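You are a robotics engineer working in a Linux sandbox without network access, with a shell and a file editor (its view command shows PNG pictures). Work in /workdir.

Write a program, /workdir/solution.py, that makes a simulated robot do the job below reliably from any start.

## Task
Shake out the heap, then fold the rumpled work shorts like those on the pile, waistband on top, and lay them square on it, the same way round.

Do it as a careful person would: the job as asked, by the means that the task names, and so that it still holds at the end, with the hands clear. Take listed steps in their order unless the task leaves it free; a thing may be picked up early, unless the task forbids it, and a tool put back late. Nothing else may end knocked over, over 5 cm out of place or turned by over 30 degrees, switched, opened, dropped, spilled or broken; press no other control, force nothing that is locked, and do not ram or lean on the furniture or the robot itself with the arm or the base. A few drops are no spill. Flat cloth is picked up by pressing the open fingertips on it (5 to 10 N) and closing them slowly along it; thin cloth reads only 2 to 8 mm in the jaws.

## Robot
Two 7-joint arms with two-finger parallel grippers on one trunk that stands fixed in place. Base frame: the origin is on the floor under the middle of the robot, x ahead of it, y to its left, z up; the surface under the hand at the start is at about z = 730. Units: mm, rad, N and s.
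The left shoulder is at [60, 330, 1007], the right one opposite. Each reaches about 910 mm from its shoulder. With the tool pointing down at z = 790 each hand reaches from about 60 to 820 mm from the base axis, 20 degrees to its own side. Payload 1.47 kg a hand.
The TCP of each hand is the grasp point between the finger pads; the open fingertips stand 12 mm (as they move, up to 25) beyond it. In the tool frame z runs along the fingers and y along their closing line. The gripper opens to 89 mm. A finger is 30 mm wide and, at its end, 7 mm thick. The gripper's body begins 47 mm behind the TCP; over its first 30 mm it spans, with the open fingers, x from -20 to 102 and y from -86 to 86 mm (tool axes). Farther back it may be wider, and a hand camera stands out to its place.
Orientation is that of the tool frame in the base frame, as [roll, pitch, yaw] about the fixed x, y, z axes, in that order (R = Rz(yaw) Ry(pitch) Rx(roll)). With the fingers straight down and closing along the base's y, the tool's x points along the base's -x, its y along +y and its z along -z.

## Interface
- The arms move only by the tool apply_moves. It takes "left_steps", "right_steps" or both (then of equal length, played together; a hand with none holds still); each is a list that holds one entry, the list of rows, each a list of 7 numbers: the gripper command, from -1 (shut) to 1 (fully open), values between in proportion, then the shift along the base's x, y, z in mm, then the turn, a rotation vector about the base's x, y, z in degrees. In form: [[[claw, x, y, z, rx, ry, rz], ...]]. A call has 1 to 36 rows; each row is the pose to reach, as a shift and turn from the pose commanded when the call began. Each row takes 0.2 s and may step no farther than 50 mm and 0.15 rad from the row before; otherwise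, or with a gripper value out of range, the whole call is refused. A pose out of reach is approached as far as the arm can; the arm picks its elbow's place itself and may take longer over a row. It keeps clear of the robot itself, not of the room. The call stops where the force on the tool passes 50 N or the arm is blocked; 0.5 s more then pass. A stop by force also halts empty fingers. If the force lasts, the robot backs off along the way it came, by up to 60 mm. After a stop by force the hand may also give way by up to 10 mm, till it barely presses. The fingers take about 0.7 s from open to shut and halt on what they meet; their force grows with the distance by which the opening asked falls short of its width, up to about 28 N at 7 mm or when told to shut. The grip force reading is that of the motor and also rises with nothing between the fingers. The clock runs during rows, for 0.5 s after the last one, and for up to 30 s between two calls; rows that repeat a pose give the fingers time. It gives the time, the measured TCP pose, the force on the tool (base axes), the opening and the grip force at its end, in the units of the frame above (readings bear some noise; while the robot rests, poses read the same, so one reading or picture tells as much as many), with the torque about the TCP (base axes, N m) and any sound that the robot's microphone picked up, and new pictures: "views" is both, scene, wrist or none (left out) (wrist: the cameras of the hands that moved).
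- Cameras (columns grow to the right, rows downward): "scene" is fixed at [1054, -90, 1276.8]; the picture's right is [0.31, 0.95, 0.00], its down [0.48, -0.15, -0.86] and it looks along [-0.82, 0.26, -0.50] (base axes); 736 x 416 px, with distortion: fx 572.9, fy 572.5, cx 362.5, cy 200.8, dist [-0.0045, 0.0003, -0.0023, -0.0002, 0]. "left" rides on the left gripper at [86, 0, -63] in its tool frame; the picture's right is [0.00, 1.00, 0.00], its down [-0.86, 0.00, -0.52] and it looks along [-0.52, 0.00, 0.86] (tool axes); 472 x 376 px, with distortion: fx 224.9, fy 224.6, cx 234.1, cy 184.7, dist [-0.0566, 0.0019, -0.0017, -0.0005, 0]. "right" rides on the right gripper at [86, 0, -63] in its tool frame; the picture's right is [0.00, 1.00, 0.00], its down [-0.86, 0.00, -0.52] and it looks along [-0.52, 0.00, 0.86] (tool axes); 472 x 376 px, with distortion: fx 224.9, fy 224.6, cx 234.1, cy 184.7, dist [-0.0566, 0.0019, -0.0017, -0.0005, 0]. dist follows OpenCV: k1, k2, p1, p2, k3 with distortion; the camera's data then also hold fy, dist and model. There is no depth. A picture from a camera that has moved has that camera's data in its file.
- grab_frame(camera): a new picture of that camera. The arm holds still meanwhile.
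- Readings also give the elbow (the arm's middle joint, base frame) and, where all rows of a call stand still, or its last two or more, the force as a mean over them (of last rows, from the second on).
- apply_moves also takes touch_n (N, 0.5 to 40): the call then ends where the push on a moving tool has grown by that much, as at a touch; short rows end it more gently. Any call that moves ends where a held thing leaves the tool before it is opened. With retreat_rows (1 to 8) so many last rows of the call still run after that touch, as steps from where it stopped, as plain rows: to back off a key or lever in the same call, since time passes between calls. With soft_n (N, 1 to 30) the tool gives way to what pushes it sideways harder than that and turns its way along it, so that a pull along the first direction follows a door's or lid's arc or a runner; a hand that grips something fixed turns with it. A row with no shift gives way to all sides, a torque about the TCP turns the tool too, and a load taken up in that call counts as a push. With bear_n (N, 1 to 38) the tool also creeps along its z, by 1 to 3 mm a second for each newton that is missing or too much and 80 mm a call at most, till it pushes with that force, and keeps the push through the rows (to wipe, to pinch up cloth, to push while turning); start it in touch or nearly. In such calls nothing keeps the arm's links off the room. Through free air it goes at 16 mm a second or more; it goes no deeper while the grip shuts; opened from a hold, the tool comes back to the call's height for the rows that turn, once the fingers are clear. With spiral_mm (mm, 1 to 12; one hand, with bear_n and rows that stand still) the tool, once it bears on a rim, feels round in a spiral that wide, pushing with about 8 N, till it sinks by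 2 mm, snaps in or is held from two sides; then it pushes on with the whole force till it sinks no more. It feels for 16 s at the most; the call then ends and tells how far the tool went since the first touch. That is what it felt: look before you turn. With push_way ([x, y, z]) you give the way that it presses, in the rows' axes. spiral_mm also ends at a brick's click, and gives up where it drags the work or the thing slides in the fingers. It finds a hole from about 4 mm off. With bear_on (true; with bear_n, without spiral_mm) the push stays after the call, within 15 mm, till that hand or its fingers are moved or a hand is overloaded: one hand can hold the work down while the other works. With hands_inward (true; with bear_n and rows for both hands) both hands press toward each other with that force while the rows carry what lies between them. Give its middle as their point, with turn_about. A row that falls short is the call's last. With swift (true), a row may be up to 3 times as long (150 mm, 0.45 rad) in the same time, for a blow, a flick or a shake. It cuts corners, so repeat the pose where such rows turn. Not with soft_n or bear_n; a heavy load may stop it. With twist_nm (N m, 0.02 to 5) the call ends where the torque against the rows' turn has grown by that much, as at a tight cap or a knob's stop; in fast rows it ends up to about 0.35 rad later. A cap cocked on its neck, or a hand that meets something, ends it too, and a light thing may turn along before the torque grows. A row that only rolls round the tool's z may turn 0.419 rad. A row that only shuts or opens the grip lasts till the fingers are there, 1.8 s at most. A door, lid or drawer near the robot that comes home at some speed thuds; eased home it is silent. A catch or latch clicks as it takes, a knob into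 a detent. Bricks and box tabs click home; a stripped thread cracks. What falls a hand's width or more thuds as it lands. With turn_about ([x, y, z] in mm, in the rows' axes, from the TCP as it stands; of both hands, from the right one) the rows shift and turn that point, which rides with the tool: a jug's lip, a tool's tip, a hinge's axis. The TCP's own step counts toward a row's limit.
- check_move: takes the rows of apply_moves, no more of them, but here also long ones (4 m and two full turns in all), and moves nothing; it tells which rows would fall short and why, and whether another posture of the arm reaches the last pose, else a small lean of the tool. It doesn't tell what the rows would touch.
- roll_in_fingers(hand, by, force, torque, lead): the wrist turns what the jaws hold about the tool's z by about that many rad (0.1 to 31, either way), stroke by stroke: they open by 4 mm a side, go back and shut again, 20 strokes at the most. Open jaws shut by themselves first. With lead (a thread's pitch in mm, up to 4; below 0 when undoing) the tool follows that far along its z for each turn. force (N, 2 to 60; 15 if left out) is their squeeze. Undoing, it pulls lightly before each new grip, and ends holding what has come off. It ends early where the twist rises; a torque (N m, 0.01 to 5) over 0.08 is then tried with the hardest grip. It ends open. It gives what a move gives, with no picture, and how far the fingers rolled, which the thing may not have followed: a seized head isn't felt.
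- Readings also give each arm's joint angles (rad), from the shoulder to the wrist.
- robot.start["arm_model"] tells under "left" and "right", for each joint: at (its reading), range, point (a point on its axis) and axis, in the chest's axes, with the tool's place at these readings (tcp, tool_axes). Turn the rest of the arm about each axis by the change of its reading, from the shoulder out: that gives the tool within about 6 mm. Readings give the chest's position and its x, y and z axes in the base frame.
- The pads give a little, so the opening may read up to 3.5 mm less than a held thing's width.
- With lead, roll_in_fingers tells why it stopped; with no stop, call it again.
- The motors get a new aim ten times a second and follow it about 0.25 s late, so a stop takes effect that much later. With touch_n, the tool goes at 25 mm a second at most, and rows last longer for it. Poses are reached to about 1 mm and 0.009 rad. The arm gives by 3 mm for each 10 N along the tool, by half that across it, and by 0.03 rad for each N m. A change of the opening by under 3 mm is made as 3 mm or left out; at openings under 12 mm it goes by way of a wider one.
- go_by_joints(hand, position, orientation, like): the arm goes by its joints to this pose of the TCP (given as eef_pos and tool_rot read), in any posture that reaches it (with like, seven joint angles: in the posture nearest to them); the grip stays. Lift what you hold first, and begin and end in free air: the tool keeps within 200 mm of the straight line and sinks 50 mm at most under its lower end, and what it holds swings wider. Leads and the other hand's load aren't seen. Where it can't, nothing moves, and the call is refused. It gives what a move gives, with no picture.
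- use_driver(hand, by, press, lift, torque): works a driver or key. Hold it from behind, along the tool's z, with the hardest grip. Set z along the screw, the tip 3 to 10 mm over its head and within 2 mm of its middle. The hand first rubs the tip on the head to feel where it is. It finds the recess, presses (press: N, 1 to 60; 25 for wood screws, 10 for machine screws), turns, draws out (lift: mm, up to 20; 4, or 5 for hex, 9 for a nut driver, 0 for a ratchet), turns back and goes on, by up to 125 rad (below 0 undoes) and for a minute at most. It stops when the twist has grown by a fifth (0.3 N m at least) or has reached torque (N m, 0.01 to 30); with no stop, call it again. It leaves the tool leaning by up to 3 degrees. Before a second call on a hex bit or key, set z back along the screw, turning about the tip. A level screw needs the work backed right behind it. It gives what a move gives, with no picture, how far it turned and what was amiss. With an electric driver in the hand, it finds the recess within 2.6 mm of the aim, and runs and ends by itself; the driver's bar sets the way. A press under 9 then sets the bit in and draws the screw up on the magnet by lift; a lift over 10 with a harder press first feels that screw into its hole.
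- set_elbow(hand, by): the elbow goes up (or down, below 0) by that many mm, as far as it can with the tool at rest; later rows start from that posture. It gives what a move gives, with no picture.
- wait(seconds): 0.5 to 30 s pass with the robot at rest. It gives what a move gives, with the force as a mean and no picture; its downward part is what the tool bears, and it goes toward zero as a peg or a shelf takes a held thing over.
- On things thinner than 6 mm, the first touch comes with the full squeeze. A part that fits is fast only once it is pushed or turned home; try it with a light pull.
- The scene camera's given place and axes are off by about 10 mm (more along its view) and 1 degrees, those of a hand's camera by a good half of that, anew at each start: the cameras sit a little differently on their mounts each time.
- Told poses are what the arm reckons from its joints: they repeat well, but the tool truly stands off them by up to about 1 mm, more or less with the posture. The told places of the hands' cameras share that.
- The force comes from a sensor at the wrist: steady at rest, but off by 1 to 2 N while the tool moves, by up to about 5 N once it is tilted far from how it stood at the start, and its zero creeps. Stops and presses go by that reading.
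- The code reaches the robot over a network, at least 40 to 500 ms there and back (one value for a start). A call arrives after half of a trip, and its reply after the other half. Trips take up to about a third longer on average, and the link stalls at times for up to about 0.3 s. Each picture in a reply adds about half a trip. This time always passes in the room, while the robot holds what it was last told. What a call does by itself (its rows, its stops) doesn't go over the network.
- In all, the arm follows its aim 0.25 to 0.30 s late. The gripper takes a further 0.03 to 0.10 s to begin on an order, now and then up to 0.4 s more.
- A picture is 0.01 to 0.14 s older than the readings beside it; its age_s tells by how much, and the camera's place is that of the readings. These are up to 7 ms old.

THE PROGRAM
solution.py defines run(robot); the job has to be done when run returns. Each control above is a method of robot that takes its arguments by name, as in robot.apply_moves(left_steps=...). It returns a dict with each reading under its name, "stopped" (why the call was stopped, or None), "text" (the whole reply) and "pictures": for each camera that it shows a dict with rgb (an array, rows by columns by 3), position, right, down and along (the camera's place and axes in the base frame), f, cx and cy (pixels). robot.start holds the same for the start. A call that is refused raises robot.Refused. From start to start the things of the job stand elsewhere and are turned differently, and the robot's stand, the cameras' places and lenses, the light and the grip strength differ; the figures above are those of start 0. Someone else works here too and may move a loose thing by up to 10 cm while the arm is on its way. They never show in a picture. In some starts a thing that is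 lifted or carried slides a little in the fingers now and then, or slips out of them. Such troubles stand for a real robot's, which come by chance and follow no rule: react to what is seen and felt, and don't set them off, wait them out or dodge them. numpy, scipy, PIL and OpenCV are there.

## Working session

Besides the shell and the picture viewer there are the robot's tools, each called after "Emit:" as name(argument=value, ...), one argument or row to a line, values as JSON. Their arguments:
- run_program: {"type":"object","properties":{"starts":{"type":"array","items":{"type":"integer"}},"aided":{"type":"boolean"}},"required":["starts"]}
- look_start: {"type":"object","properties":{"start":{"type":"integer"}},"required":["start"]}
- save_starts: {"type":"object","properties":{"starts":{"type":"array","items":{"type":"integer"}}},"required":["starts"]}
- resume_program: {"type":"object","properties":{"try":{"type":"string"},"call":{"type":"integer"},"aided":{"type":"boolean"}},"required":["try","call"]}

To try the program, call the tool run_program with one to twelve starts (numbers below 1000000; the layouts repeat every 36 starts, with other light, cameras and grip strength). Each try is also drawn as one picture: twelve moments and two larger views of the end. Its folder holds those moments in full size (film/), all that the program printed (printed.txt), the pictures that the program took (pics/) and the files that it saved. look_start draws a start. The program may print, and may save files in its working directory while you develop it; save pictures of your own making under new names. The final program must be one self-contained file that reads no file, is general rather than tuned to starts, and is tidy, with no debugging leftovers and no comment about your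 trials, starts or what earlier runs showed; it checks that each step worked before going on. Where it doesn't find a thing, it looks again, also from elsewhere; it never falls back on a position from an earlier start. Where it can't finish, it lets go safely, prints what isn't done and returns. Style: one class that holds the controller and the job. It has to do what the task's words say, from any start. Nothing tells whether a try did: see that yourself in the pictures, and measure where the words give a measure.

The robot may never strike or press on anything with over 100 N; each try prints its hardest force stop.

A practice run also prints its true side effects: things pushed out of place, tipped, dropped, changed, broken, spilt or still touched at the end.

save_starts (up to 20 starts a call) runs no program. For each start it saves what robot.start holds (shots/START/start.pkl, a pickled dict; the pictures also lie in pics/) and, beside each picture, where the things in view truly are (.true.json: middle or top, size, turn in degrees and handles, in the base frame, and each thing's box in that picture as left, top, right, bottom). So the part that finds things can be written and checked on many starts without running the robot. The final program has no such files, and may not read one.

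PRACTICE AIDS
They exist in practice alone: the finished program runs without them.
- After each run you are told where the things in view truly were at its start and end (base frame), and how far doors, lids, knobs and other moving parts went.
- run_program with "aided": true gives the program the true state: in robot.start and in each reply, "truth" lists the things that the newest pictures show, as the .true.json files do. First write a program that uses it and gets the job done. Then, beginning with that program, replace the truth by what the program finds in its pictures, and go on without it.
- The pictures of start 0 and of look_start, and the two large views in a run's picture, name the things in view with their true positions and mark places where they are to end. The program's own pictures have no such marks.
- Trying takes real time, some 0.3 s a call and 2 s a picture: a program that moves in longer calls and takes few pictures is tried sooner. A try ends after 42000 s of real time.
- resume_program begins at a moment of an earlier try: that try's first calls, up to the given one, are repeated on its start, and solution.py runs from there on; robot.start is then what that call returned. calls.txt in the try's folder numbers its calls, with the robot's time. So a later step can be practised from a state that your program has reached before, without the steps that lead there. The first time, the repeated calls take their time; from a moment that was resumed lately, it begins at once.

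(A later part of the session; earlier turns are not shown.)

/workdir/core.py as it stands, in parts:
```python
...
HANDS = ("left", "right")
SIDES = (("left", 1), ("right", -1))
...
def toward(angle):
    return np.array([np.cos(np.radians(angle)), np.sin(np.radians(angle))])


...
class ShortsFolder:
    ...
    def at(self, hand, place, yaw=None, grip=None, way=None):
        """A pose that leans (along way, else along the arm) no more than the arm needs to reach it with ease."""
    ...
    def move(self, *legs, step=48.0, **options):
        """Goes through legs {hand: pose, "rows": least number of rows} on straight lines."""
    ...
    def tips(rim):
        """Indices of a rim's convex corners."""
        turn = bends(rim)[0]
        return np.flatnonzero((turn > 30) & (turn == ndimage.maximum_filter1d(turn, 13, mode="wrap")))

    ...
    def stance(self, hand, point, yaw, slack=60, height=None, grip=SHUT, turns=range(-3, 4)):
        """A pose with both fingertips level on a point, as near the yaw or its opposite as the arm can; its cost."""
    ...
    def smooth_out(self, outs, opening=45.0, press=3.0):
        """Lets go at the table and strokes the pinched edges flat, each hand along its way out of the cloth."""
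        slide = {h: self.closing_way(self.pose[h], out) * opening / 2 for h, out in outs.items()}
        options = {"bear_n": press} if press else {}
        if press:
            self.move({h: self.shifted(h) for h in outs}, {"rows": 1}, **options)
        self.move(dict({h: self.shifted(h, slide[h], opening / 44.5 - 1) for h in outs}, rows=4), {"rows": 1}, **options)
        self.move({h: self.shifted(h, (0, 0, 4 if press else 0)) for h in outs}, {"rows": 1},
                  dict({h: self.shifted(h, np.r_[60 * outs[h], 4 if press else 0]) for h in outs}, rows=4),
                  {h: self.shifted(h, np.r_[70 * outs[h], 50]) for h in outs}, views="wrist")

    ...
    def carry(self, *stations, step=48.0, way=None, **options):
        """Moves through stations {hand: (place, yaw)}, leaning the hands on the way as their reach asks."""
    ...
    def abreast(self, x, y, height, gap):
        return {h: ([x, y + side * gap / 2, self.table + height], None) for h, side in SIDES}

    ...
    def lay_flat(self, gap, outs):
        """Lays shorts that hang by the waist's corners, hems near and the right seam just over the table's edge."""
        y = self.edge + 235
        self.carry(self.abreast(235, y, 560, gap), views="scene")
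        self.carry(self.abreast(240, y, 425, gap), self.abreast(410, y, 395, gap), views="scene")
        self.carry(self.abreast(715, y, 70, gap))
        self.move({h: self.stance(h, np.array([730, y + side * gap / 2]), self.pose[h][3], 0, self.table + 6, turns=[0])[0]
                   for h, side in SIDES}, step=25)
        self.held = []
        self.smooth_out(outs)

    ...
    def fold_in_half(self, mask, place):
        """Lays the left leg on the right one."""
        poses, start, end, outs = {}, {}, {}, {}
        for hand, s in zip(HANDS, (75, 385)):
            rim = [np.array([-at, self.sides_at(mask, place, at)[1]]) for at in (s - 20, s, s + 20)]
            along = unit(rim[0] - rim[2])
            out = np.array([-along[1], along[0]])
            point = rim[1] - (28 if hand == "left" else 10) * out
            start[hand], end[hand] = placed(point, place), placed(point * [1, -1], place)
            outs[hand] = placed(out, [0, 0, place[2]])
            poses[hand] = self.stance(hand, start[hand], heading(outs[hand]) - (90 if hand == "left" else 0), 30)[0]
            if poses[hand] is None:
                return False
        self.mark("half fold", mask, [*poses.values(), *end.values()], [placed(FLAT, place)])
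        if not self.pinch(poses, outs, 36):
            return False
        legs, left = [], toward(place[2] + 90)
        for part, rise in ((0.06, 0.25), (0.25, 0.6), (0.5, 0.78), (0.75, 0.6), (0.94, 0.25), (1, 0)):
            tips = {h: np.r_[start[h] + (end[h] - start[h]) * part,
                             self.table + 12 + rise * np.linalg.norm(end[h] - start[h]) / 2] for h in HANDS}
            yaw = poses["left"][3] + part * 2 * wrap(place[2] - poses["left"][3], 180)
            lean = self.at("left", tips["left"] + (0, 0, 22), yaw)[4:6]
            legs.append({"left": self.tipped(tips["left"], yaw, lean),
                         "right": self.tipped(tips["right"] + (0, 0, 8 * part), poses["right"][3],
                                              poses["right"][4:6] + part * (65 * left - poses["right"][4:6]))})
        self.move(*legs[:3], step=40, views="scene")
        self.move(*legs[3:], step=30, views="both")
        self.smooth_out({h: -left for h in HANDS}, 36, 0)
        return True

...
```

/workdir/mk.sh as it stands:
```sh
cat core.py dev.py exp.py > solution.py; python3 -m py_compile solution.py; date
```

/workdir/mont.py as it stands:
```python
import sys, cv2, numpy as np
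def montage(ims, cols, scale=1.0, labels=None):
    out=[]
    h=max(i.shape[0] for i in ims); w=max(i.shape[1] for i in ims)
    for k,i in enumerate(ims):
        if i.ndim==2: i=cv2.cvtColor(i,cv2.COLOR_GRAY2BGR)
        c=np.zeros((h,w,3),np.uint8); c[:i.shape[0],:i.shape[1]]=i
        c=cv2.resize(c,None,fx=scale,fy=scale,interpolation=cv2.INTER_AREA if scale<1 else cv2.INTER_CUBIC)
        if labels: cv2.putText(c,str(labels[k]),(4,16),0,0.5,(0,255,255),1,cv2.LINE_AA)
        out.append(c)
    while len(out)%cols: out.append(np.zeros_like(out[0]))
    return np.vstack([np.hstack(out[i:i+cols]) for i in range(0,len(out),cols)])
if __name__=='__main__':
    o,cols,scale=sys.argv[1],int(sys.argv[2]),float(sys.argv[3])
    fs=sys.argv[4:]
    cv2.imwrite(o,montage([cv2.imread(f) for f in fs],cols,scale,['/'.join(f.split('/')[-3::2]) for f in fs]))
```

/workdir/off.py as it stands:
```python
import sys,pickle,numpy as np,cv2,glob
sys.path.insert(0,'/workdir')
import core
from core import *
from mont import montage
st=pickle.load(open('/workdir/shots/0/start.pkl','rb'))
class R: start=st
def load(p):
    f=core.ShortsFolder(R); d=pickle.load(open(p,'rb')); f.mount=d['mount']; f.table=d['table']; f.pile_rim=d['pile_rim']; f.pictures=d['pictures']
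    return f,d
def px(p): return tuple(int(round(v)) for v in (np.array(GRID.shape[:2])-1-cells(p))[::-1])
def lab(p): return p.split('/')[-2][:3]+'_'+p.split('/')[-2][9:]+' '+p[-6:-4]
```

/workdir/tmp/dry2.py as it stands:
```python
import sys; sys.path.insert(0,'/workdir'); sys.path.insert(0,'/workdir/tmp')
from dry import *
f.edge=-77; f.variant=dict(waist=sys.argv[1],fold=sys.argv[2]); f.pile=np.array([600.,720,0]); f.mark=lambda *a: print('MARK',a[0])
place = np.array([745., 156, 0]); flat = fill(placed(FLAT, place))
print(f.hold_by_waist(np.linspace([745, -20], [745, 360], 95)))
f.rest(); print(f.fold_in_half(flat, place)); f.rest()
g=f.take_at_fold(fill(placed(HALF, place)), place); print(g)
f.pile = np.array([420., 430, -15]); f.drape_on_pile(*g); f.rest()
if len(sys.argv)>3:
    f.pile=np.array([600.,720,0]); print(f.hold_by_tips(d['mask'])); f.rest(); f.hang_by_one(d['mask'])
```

```bash
cd /workdir && python3 - <<'E'
s=open('core.py').read()
s=s.replace('''        self.carry(self.abreast(715, y, 70, gap))
        self.move({h: self.stance(h, np.array([730, y + side * gap / 2]), self.pose[h][3], 0, self.table + 6, turns=[0])[0]
                   for h, side in SIDES}, step=25)
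''','''        self.carry(self.abreast(700, y, 75, gap))
        ends = {h: np.array([720, y + side * gap / 2]) + 65 * outs[h] for h, side in SIDES}
        lowest = {h: self.stance(h, ends[h], self.pose[h][3], 45, self.table + 6, turns=[0])[0] for h in HANDS}
        self.move({h: lowest[h] - np.r_[65 * outs[h], np.zeros(5)] for h in HANDS}, step=25)
''')
s=s.replace("np.r_[60 * outs[h], 4 if press else 0]","np.r_[45 * outs[h], 4 if press else 0]").replace("np.r_[70 * outs[h], 50]","np.r_[45 * outs[h], 50]")
s=s.replace('''lean = self.at("left", tips["left"] + (0, 0, 22), yaw)[4:6]''','''lean = self.at("left", tips["left"] + np.r_[-50 * left, 22], yaw, way=toward(yaw))[4:6]''')
open('core.py','w').write(s)
E
sh mk.sh; python3 tmp/dry2.py D along | sed -n 14,30p | cut -c1-150;  python3 tmp/dry2.py A across | sed -n '2,4p;14,18p' | cut -c1-150
```

```text
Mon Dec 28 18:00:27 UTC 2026
2 {'left': [719, 344, 759, -45, 4, -4, -1], 'right': [716, -31, 760, 45, 11, 11, -1]} clear 167 span 597
2 {'left': [719, 344, 759, -45, 4, -4, -1], 'right': [716, -31, 760, 45, 11, 11, -1]} clear 179 span 589
5 {'left': [735, 360, 759, -45, 4, -4, 0], 'right': [732, -46, 760, 45, 11, 11, 0]} clear 187 span 597
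7 {'left': [766, 392, 809, -45, 4, -4, 0], 'right': [764, -78, 810, 45, 11, 11, 0]} clear 211 span 621
True
9 {'left': [480, 480, 1100, 0, 0, 0, 1], 'right': [480, -260, 1050, 0, 0, 0, 1]} clear 314 span 596
MARK half fold
18 {'left': [666, 355, 852, -24, 0, 0, 0], 'right': [359, 427, 855, 87, 2, 35, 0]} clear 18 span 619
2 {'left': [666, 355, 766, -24, 0, 0, 0], 'right': [359, 427, 769, 87, 2, 35, 0]} clear 56 span 623
3 {'left': [666, 355, 766, -24, 0, 0, 0], 'right': [359, 427, 769, 87, 2, 35, 0]} clear 72 span 623
5 {'left': [659, 338, 766, -24, 0, 0, -1], 'right': [359, 427, 769, 87, 2, 35, -1]} clear 70 span 623
1 {'left': [659, 338, 791, -24, 0, 0, -1], 'right': [359, 427, 794, 87, 2, 35, -1]} clear 61 span 621
10 {'left': [659, 156, 906, 0, 0, 0, -1], 'right': [359, 139, 982, 87, 1, 50, -1]} clear 32 span 602
14 {'left': [653, -29, 763, 24, 15, 7, -1], 'right': [360, -148, 759, 87, 0, 65, -1]} clear 56 span 590
5 {'left': [660, -45, 763, 24, 15, 7, 0], 'right': [360, -148, 759, 87, 0, 65, 0]} clear 157 span 598
8 {'left': [660, -90, 813, 24, 15, 7, 0], 'right': [360, -193, 809, 87, 0, 65, 0]} clear 157 span 626
True
16 {'left': [721, 343, 852, 90, 0, 0, 0], 'right': [721, -7, 854, 90, 0, 10, 0]} clear 175 span 648
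2 {'left': [721, 343, 766, 90, 0, 0, 0], 'right': [721, -7, 768, 90, 0, 10, 0]} clear 178 span 644
3 {'left': [721, 343, 766, 90, 0, 0, 0], 'right': [721, -7, 768, 90, 0, 10, 0]} clear 178 span 642
7 {'left': [718, 337, 760, 68, 6, 14, -1], 'right': [715, -38, 761, 68, 13, 32, -1]} clear 190 span 597
2 {'left': [718, 337, 760, 68, 6, 14, -1], 'right': [715, -38, 761, 68, 13, 32, -1]} clear 215 span 561
5 {'left': [739, 329, 760, 68, 6, 14, 0], 'right': [736, -47, 761, 68, 13, 32, 0]} clear 215 span 582
7 {'left': [784, 329, 810, 68, 6, 14, 0], 'right': [781, -47, 811, 68, 13, 32, 0]} clear 215 span 627
True
```

```bash
cd /workdir && sed -i 's/np.array(\[720, y + side \* gap \/ 2\]) + 65 \* outs/np.array([700, y + side * gap \/ 2]) + 55 * outs/; s/np.r_\[65 \* outs\[h\], np.zeros(5)\]/np.r_[55 * outs[h], np.zeros(5)]/; s/self.abreast(700, y, 75, gap)/self.abreast(680, y, 75, gap)/; s/self.abreast(235, y, 560, gap)/self.abreast(215, y, 560, gap)/; s/self.abreast(240, y, 425, gap), self.abreast(410, y, 395, gap)/self.abreast(220, y, 425, gap), self.abreast(380, y, 395, gap)/' core.py && sh mk.sh
```

```text
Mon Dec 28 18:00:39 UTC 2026
```

Emit:
run_program(
  starts=[4,7,3,1,13,22],
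  aided=true,
)

```text
start 4: the program ran to its end; ended at 173 s after 53 calls; force stops 0; side effects: none; picture: runs/016_start4/film.png
truly, at the start (base frame, mm): blue work shorts middle [544.0, 224.0, 763.0], its own corners (two of the hem, then the upper outer ends) [[494.0, 234.0, 731.0], [499.0, 115.0, 731.0], [607.0, 102.0, 733.0], [634.0, 252.0, 733.0]], the middle of its top edge [562.0, 147.0, 731.0], 18% lying open
truly, at the end (base frame, mm): blue work shorts middle [544.0, 224.0, 763.0], its own corners (two of the hem, then the upper outer ends) [[494.0, 234.0, 731.0], [499.0, 115.0, 731.0], [607.0, 102.0, 733.0], [634.0, 252.0, 733.0]], the middle of its top edge [562.0, 147.0, 731.0], 18% lying open; folded blue work shorts middle [595.0, 674.0, 766.0], turned -79.0 degrees; folded blue work shorts middle [590.0, 678.0, 750.0], turned -82.0 degrees; clothes board middle [598.0, 680.0, 736.0], turned -80.0 degrees
edge -78.0 [595. 674.  10.]

start 7: the program ran to its end; ended at 141 s after 54 calls; force stops 0; side effects: none; picture: runs/016_start7/film.png
truly, at the start (base frame, mm): blue work shorts middle [545.0, 196.0, 763.0], its own corners (two of the hem, then the upper outer ends) [[596.0, 187.0, 731.0], [591.0, 305.0, 731.0], [482.0, 318.0, 733.0], [456.0, 169.0, 733.0]], the middle of its top edge [528.0, 273.0, 731.0], 18% lying open; folded blue work shorts middle [522.0, 681.0, 766.0], turned -109.0 degrees; folded blue work shorts middle [525.0, 694.0, 750.0], turned -112.0 degrees; clothes board middle [527.0, 684.0, 736.0], turned -110.0 degrees
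truly, at the end (base frame, mm): blue work shorts middle [545.0, 196.0, 763.0], its own corners (two of the hem, then the upper outer ends) [[596.0, 187.0, 731.0], [591.0, 305.0, 731.0], [482.0, 318.0, 733.0], [456.0, 169.0, 733.0]], the middle of its top edge [528.0, 273.0, 731.0], 18% lying open; folded blue work shorts middle [522.0, 681.0, 766.0], turned -109.0 degrees; clothes board middle [527.0, 684.0, 736.0], turned -110.0 degrees
edge -79.0 [523. 680. -20.]

start 3: the program ran to its end; ended at 115 s after 46 calls; force stops 0; side effects: none; picture: runs/016_start3/film.png
truly, at the start (base frame, mm): blue work shorts middle [533.0, 217.0, 763.0], its own corners (two of the hem, then the upper outer ends) [[511.0, 264.0, 731.0], [502.0, 151.0, 731.0], [501.0, 158.0, 761.0], [476.0, 222.0, 732.0]], the middle of its top edge [554.0, 130.0, 782.0], 20% lying open; folded blue work shorts middle [515.0, 604.0, 766.0], turned -109.0 degrees; folded blue work shorts middle [519.0, 617.0, 750.0], turned -112.0 degrees; clothes board middle [521.0, 607.0, 736.0], turned -110.0 degrees
truly, at the end (base frame, mm): blue work shorts middle [533.0, 217.0, 763.0], its own corners (two of the hem, then the upper outer ends) [[511.0, 264.0, 731.0], [502.0, 151.0, 731.0], [501.0, 158.0, 761.0], [476.0, 222.0, 732.0]], the middle of its top edge [554.0, 130.0, 782.0], 20% lying open; folded blue work shorts middle [499.0, 557.0, 766.0], turned -106.0 degrees; folded blue work shorts middle [500.0, 568.0, 750.0], turned -108.0 degrees; clothes board middle [504.0, 561.0, 736.0], turned -107.0 degrees
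edge -78.0 [518. 606. -20.]
room [520. 694.  -5.] [518.0, 692.0, 766.0]
True [429. 576. -14.] [425.0, 575.0, 766.0]
False [499. 558. -17.] [499.0, 557.0, 766.0]

start 1: the program ran to its end; ended at 129 s after 47 calls; force stops 0; side effects: pile board was pushed out of place; picture: runs/016_start1/film.png
truly, at the start (base frame, mm): blue work shorts middle [544.0, 224.0, 763.0], its own corners (two of the hem, then the upper outer ends) [[494.0, 234.0, 731.0], [499.0, 115.0, 731.0], [607.0, 102.0, 733.0], [634.0, 252.0, 733.0]], the middle of its top edge [562.0, 147.0, 731.0], 18% lying open
truly, at the end (base frame, mm): blue work shorts middle [544.0, 224.0, 763.0], its own corners (two of the hem, then the upper outer ends) [[494.0, 234.0, 731.0], [499.0, 115.0, 731.0], [607.0, 102.0, 733.0], [634.0, 252.0, 733.0]], the middle of its top edge [562.0, 147.0, 731.0], 18% lying open; folded blue work shorts middle [507.0, 558.0, 766.0], turned -90.0 degrees; folded blue work shorts middle [499.0, 557.0, 750.0], turned -92.0 degrees; clothes board middle [511.0, 564.0, 736.0], turned -91.0 degrees
edge -78.0 [494. 678.  22.]
room [471. 696.   5.] [471.0, 696.0, 766.0]
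True [426. 577. -14.] [425.0, 576.0, 766.0]
False [505. 559.  -0.] [507.0, 558.0, 766.0]

start 13: the program ran to its end; ended at 131 s after 41 calls; force stops 0; side effects: pile board was pushed out of place; picture: runs/016_start13/film.png
truly, at the start (base frame, mm): blue work shorts middle [544.0, 224.0, 763.0], its own corners (two of the hem, then the upper outer ends) [[494.0, 234.0, 731.0], [499.0, 115.0, 731.0], [607.0, 102.0, 733.0], [634.0, 252.0, 733.0]], the middle of its top edge [562.0, 147.0, 731.0], 18% lying open; folded blue work shorts middle [541.0, 641.0, 766.0], turned -97.0 degrees; clothes board middle [545.0, 646.0, 736.0], turned -98.0 degrees; folded blue work shorts middle [534.0, 649.0, 750.0], turned -99.0 degrees
truly, at the end (base frame, mm): blue work shorts middle [544.0, 224.0, 763.0], its own corners (two of the hem, then the upper outer ends) [[494.0, 234.0, 731.0], [499.0, 115.0, 731.0], [607.0, 102.0, 733.0], [634.0, 252.0, 733.0]], the middle of its top edge [562.0, 147.0, 731.0], 18% lying open; folded blue work shorts middle [522.0, 557.0, 766.0], turned -99.0 degrees; folded blue work shorts middle [517.0, 565.0, 750.0], turned -102.0 degrees; clothes board middle [527.0, 561.0, 736.0], turned -100.0 degrees
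edge -78.0 [541. 642.  -7.]
room [547. 692.  -4.] [547.0, 692.0, 766.0]
True [428. 577. -14.] [425.0, 577.0, 766.0]
False [521. 558.  -9.] [522.0, 557.0, 766.0]

start 22: the program ran to its end; ended at 80 s after 28 calls; force stops 0; side effects: none; picture: runs/016_start22/film.png
truly, at the start (base frame, mm): blue work shorts middle [545.0, 196.0, 763.0], its own corners (two of the hem, then the upper outer ends) [[596.0, 187.0, 731.0], [591.0, 305.0, 731.0], [482.0, 318.0, 733.0], [456.0, 169.0, 733.0]], the middle of its top edge [528.0, 274.0, 731.0], 18% lying open; folded blue work shorts middle [598.0, 629.0, 766.0], turned -86.0 degrees; folded blue work shorts middle [591.0, 629.0, 750.0], turned -88.0 degrees
truly, at the end (base frame, mm): blue work shorts middle [545.0, 196.0, 763.0], its own corners (two of the hem, then the upper outer ends) [[596.0, 187.0, 731.0], [591.0, 305.0, 731.0], [482.0, 318.0, 733.0], [456.0, 169.0, 733.0]], the middle of its top edge [528.0, 274.0, 731.0], 18% lying open; folded blue work shorts middle [598.0, 631.0, 766.0], turned -85.0 degrees; folded blue work shorts middle [591.0, 632.0, 750.0], turned -88.0 degrees; clothes board middle [602.0, 636.0, 736.0], turned -86.0 degrees
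edge -78.0 [597. 630.   4.]
room [593. 692.   4.] [593.0, 692.0, 766.0]
False [593. 692.   4.] [593.0, 692.0, 766.0]
True [598. 633.   4.] [598.0, 631.0, 766.0]
```

```bash
cd /workdir && cut -c1-330 runs/016_start4/log.txt | tail -n +15 | sed 's/apply //; s/F\[[^]]*\] //g'; echo; grep -h "reach\|REFUSED\|stopped" runs/016_start{7,3,1,13,22}/log.txt | cut -c1-330
```

```text
#15  t44.8 r3 l[563, 173, 1140] w88.8/0 e320 q[0.1, -0.0, 0.3]
#16  t47.4 r3 l[346, 174, 1153] w88.8/0 e350 q[0.2, 0.1, 0.4]
== edge -78.0 [595. 674.  10.]
== waist [[705, 343, 892, 90, 0, 0, -1], [705, -11, 895, 90, 0, 20, -1]]
#17  t52.6 r5 l[705, 343, 994] w0.0/23 e337 q[0.0, -0.0, 1.6] r[705, -11, 994] w0.0/22 e-248 q[0.4, -0.0, -1.1]
#18  t54.3 r2 l[705, 343, 893] w0.0/23 e337 q[0.0, -0.0, 1.5] r[706, -10, 896] w0.0/23 e-270 q[0.4, -0.0, -1.2]
#19  t59.9 r6 l[561, 352, 1470] w0.0/22 e330 q[-0.0, 0.0, 1.5] r[562, 9, 1470] w0.0/23 e-294 q[0.4, -0.1, -0.9]
#20 {'touch_n': 2.5} t62.2 r3 l[560, 367, 1470] w0.0/22 e333 q[-0.0, 0.0, 1.5] r[560, -6, 1470] w0.0/23 e-299 q[0.4, 0.0, -1.0]
#21  t63.6 r1 l[560, 364, 1471] w0.0/23 e333 q[-0.0, 0.0, 1.5] r[560, -4, 1470] w0.0/23 e-299 q[0.4, -0.0, -1.0]
#22 {'swift': True} t66.9 r3 l[556, 364, 1475] w0.0/23 e331 q[-0.0, 0.0, 1.5] r[557, -4, 1474] w0.0/23 e-299 q[0.4, 0.0, -1.0]
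#23  t69.8 r4 l[214, 341, 1430] w0.0/22 e321 q[-0.0, 0.0, 1.5] r[214, -26, 1430] w0.0/23 e-331 q[0.4, 0.3, -0.7]
#24  t73.3 r4 l[379, 342, 1267] w0.0/23 e323 q[0.1, 0.0, 1.5] r[380, -27, 1265] w0.0/23 e-288 q[0.5, -0.0, -0.8]
#25  t78.0 r7 l[679, 342, 946] w0.0/23 e340 q[0.1, -0.0, 1.6] r[680, -27, 946] w0.0/22 e-252 q[0.4, -0.3, -1.0]
#26  t80.8 r4 l[700, 342, 898] w0.0/23 e341 q[0.1, -0.0, 1.6] r[699, -40, 901] w0.0/23 e-335 q[0.6, 0.2, -1.3]
#27  t82.7 r2 l[722, 341, 899] w44.8/0 e340 q[0.1, -0.0, 1.6] r[721, -42, 901] w44.8/0 e-328 q[0.6, 0.1, -1.3]
#28  t85.5 r4 l[765, 342, 923] w44.8/0 e336 q[0.0, -0.0, 1.6] r[766, -42, 951] w44.8/0 e-292 q[0.6, 0.1, -1.2] left hand out of reach, approached as far as the arm can: row 8 (row 8: the arm is stretched; short by 26.0 mm and 0.0 rad)
#29  t90.2 r6 l[480, 480, 1100] w88.3/0 e335 q[0.1, 0.0, -0.3] r[480, -260, 1050] w88.8/0 e-312 q[0.3, 0.1, 0.1]
== half fold [[659, 338, 892, -24, 0, 0, -1], [359, 427, 895, 87, 2, 35, -1], [659, -26], [360, -128]]
#30  t95.0 r7 l[659, 339, 992] w0.0/23 e351 q[0.2, -0.1, -0.4] r[359, 428, 995] w0.0/22 e-102 q[0.6, -0.4, -0.3]
#31  t97.3 r4 l[659, 339, 893] w0.0/23 e354 q[0.2, -0.1, -0.4] r[358, 427, 896] w0.0/23 e-104 q[0.6, -0.4, -0.2]
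#32  t101.6 r6 l[657, 157, 1046] w0.0/23 e292 q[0.2, -0.1, 0.3] r[360, 139, 1123] w0.0/23 e-405 q[2.0, 0.1, -0.6]
#33  t105.2 r5 l[654, 54, 1001] w0.0/23 e256 q[0.2, -0.3, 0.8] r[360, -10, 1054] w0.0/23 e-552 q[2.1, -0.1, -0.8] the right forearm leant on something, up to 43 N stopped in row 9 (right hand): the arm was blocked (forearm on something outside); the commanded pose is now the measured o
#34  t108.5 r4 l[658, 35, 1001] w35.5/0 e245 q[0.2, -0.3, 0.9] r[359, -10, 1055] w35.2/0 e-553 q[2.1, -0.1, -0.8]
#35  t112.5 r5 l[658, 19, 1002] w35.5/0 e237 q[0.2, -0.3, 0.9] r[353, -9, 1058] w35.2/0 e-553 q[2.1, -0.1, -0.8] the right forearm leant on something, up to 65 N hardest press of base, trunk or arm so far: 64 N stopped in row 5 (right hand): the arm was blocked (forearm on something out
#36  t118.4 r12 l[479, 479, 1100] w88.3/0 e342 q[-0.2, -0.0, -0.3] r[480, -260, 1050] w88.8/0 e-391 q[2.3, -0.2, 0.3] hardest press of base, trunk or arm so far: 64 N
#37 go_by {'hand': 'right'} t122.5 r5 r[480, -260, 1050] w88.8/0 e-329 q[0.0, -0.0, 0.2] hardest press of base, trunk or arm so far: 64 N
#38  t125.7 r3 r[476, -177, 902] w88.8/0 e-341 q[-0.3, 1.4, -1.1] hardest press of base, trunk or arm so far: 64 N
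#39  t127.7 r3 r[476, -177, 724] w88.8/0 e-347 q[-0.2, 1.4, -1.4] hardest press of base, trunk or arm so far: 64 N
#40  t129.3 r3 r[475, -107, 724] w88.8/0 e-321 q[-0.1, 1.6, -1.4] hardest press of base, trunk or arm so far: 64 N
#41  t131.9 r3 r[475, -106, 736] w0.0/22 e-321 q[-0.1, 1.6, -1.4] hardest press of base, trunk or arm so far: 64 N
== z [[475, 147, 752, 90, 0, 0, -1], [475, -85]]
#42  t136.2 r5 l[475, 148, 992] w0.0/23 e309 q[0.4, 0.0, 2.0] hardest press of base, trunk or arm so far: 64 N
#43  t138.5 r5 l[474, 147, 892] w0.0/23 e308 q[0.4, -0.0, 2.0] hardest press of base, trunk or arm so far: 64 N
#44  t140.4 r2 r[475, -107, 877] w0.0/22 e-323 q[-0.1, 1.5, -1.2] hardest press of base, trunk or arm so far: 64 N
#45  t143.8 r5 l[471, 146, 1141] w0.0/23 e312 q[0.4, 0.0, 2.0] r[476, -104, 1122] w0.0/23 e-335 q[-0.1, 1.5, -0.6] hardest press of base, trunk or arm so far: 64 N
#46 {'swift': True} t147.2 r5 l[471, 146, 1142] w0.0/23 e312 q[0.4, 0.0, 2.0] r[476, -104, 1123] w0.0/23 e-335 q[-0.1, 1.5, -0.6] hardest press of base, trunk or arm so far: 64 N
#47  t150.6 r6 l[611, 525, 1114] w0.0/23 e359 q[-0.2, 0.3, 0.8] r[556, 281, 1096] w0.0/22 e-199 q[0.2, 2.0, -0.7] hardest press of base, trunk or arm so far: 64 N
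#48  t154.7 r6 l[479, 560, 958] w0.0/23 e347 q[-0.3, 0.5, 0.4] r[422, 316, 942] w0.0/22 e-168 q[0.2, 2.7, -1.7] hardest press of base, trunk or arm so far: 64 N
#49  t159.7 r7 l[340, 598, 809] w0.0/22 e367 q[-0.5, 0.9, -0.4] r[272, 358, 799] w0.0/23 e-93 q[-0.0, 3.1, -3.1] hardest press of base, trunk or arm so far: 64 N
#50  t162.9 r3 l[340, 598, 809] w28.8/0 e367 q[-0.5, 0.9, -0.4] r[272, 358, 799] w20.0/0 e-93 q[-0.0, 3.1, -3.1] hardest press of base, trunk or arm so far: 64 N
#51  t164.8 r3 l[311, 605, 872] w28.8/0 e335 q[-0.5, 0.5, -0.1] r[254, 292, 814] w20.0/0 e-129 q[-0.0, 3.1, -3.1] hardest press of base, trunk or arm so far: 64 N
#52  t168.0 r3 l[287, 612, 1057] w28.8/0 e280 q[-0.4, 0.2, 0.2] r[239, 236, 957] w20.0/0 e-248 q[-0.1, 3.0, -3.1] hardest press of base, trunk or arm so far: 64 N
#53  t172.9 r5 l[479, 479, 1100] w88.8/0 e339 q[-0.1, -0.0, -0.3] r[481, -260, 1050] w88.8/0 e-340 q[-0.2, -0.0, 0.2] hardest press of base, trunk or arm so far: 64 N
```

View /workdir/runs/016_start7/film.png

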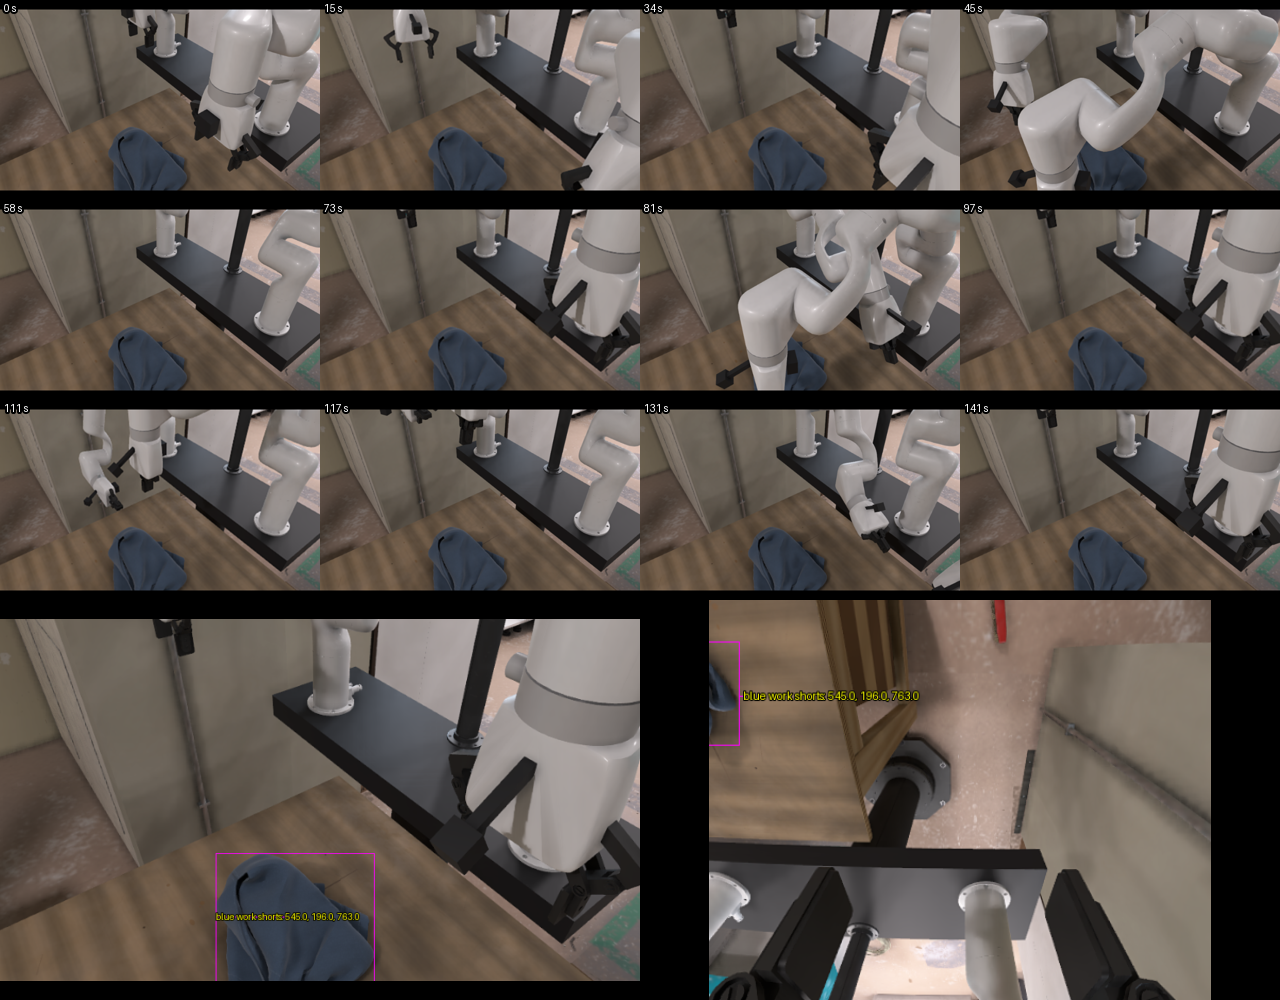

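```bash
cd /workdir && python3 -c "
from off import *
for h in HANDS: print(h, st['arm_model'][h]['range'])"; cut -c1-200 runs/016_start7/log.txt | tail -n +28 | sed 's/apply //; s/F\[[^]]*\] //g' | head -22; grep -A3 "^49\b\|^ *49" runs/016_start7/calls.txt | cut -c1-200 | head -5
```

```text
left [[-3.05433, 3.05433], [-2.02458, 2.05949], [-3.05433, 3.05433], [-0.05236, 3.15905], [-3.05433, 3.05433], [-1.65806, 3.10669], [-3.05433, 3.05433]]
right [[-3.05433, 3.05433], [-2.02458, 2.05949], [-3.05433, 3.05433], [-0.05236, 3.15905], [-3.05433, 3.05433], [-1.65806, 3.10669], [-3.05433, 3.05433]]
#26  t67.6 r2 l[716, 356, 897] w44.8/0 e333 q[-0.1, 0.0, -0.8] r[713, -47, 899] w44.8/0 e-277 q[0.5, -0.4, -0.2]
#27  t69.9 r3 l[747, 388, 948] w44.8/0 e350 q[-0.0, 0.0, -0.9] r[745, -79, 949] w44.8/0 e-268 q[0.5, -0.3, -0.3]
#28  t73.0 r3 l[481, 480, 1099] w88.5/0 e342 q[-0.2, -0.0, -0.3] r[480, -260, 1050] w88.5/0 e-308 q[0.4, 0.1, 0.1]
#29 go_by {'hand': 'right'} t74.4 r1 r[480, -260, 1050] w88.5/0 e-330 q[-0.0, -0.0, 0.2]
== half fold [[659, 338, 891, -24, 0, 0, -1], [359, 427, 894, 87, 2, 35, -1], [659, -26], [360, -128]]
#30  t79.3 r6 l[659, 339, 990] w0.0/22 e328 q[-0.1, 0.0, -0.4] r[359, 427, 994] w0.0/23 e-97 q[0.4, -0.1, -0.3]
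#31  t81.2 r3 l[659, 339, 892] w0.0/24 e328 q[-0.0, 0.0, -0.4] r[359, 427, 894] w0.0/23 e-95 q[0.4, -0.1, -0.4]
#32  t84.1 r4 l[658, 156, 1046] w0.0/23 e275 q[-0.0, -0.0, 0.3] r[359, 139, 1120] w0.0/23 e-299 q[0.7, 1.1, -1.3]
#33  t87.7 r5 l[652, -30, 902] w0.0/23 e183 q[-0.1, -0.3, 1.2] r[360, -149, 899] w0.0/23 e-330 q[0.0, 1.3, -2.5]
#34  t89.5 r2 l[658, -46, 902] w36.0/0 e172 q[-0.1, -0.3, 1.2] r[360, -148, 899] w35.7/0 e-330 q[0.0, 1.3, -2.5]
#35  t91.8 r4 l[659, -91, 952] w36.0/0 e151 q[-0.1, -0.3, 1.2] r[360, -194, 949] w35.7/0 e-329 q[-0.1, 1.1, -2.3]
#36  t97.3 r6 l[480, 480, 1100] w88.9/0 e352 q[-0.5, -0.1, -0.3] r[480, -261, 1050] w86.4/0 e-301 q[0.5, 0.1, 0.1]
#37 go_by {'hand': 'left'} t98.9 r2 l[480, 480, 1100] w88.9/0 e337 q[-0.0, -0.0, -0.3]
#38 go_by {'hand': 'right'} t100.4 r1 r[480, -260, 1050] w86.4/0 e-329 q[0.0, 0.0, 0.2]
#39  t103.2 r3 r[475, -178, 902] w86.4/0 e-341 q[-0.3, 1.4, -1.1]
#40  t104.7 r2 r[475, -178, 723] w86.4/0 e-349 q[-0.2, 1.4, -1.4]
#41  t105.9 r2 r[474, -108, 724] w86.4/0 e-317 q[-0.1, 1.6, -1.4]
#42  t108.0 r3 r[475, -108, 736] w0.0/21 e-317 q[-0.1, 1.6, -1.4]
== z [[475, 128, 751, 0, 0, 0, -1], [475, -86]]
#43  t111.0 r3 l[475, 129, 992] w0.0/22 e308 q[0.4, 0.0, 0.4]
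#44  t113.0 r3 l[476, 129, 892] w0.0/21 e305 q[0.4, -0.0, 0.5]
#45  t114.2 r2 r[474, -108, 876] w0.0/21 e-324 q[-0.1, 1.5, -1.2]
49 127.0 s apply_moves
50 131.2 s apply_moves
51 133.3 s apply_moves
52 134.9 s apply_moves
```

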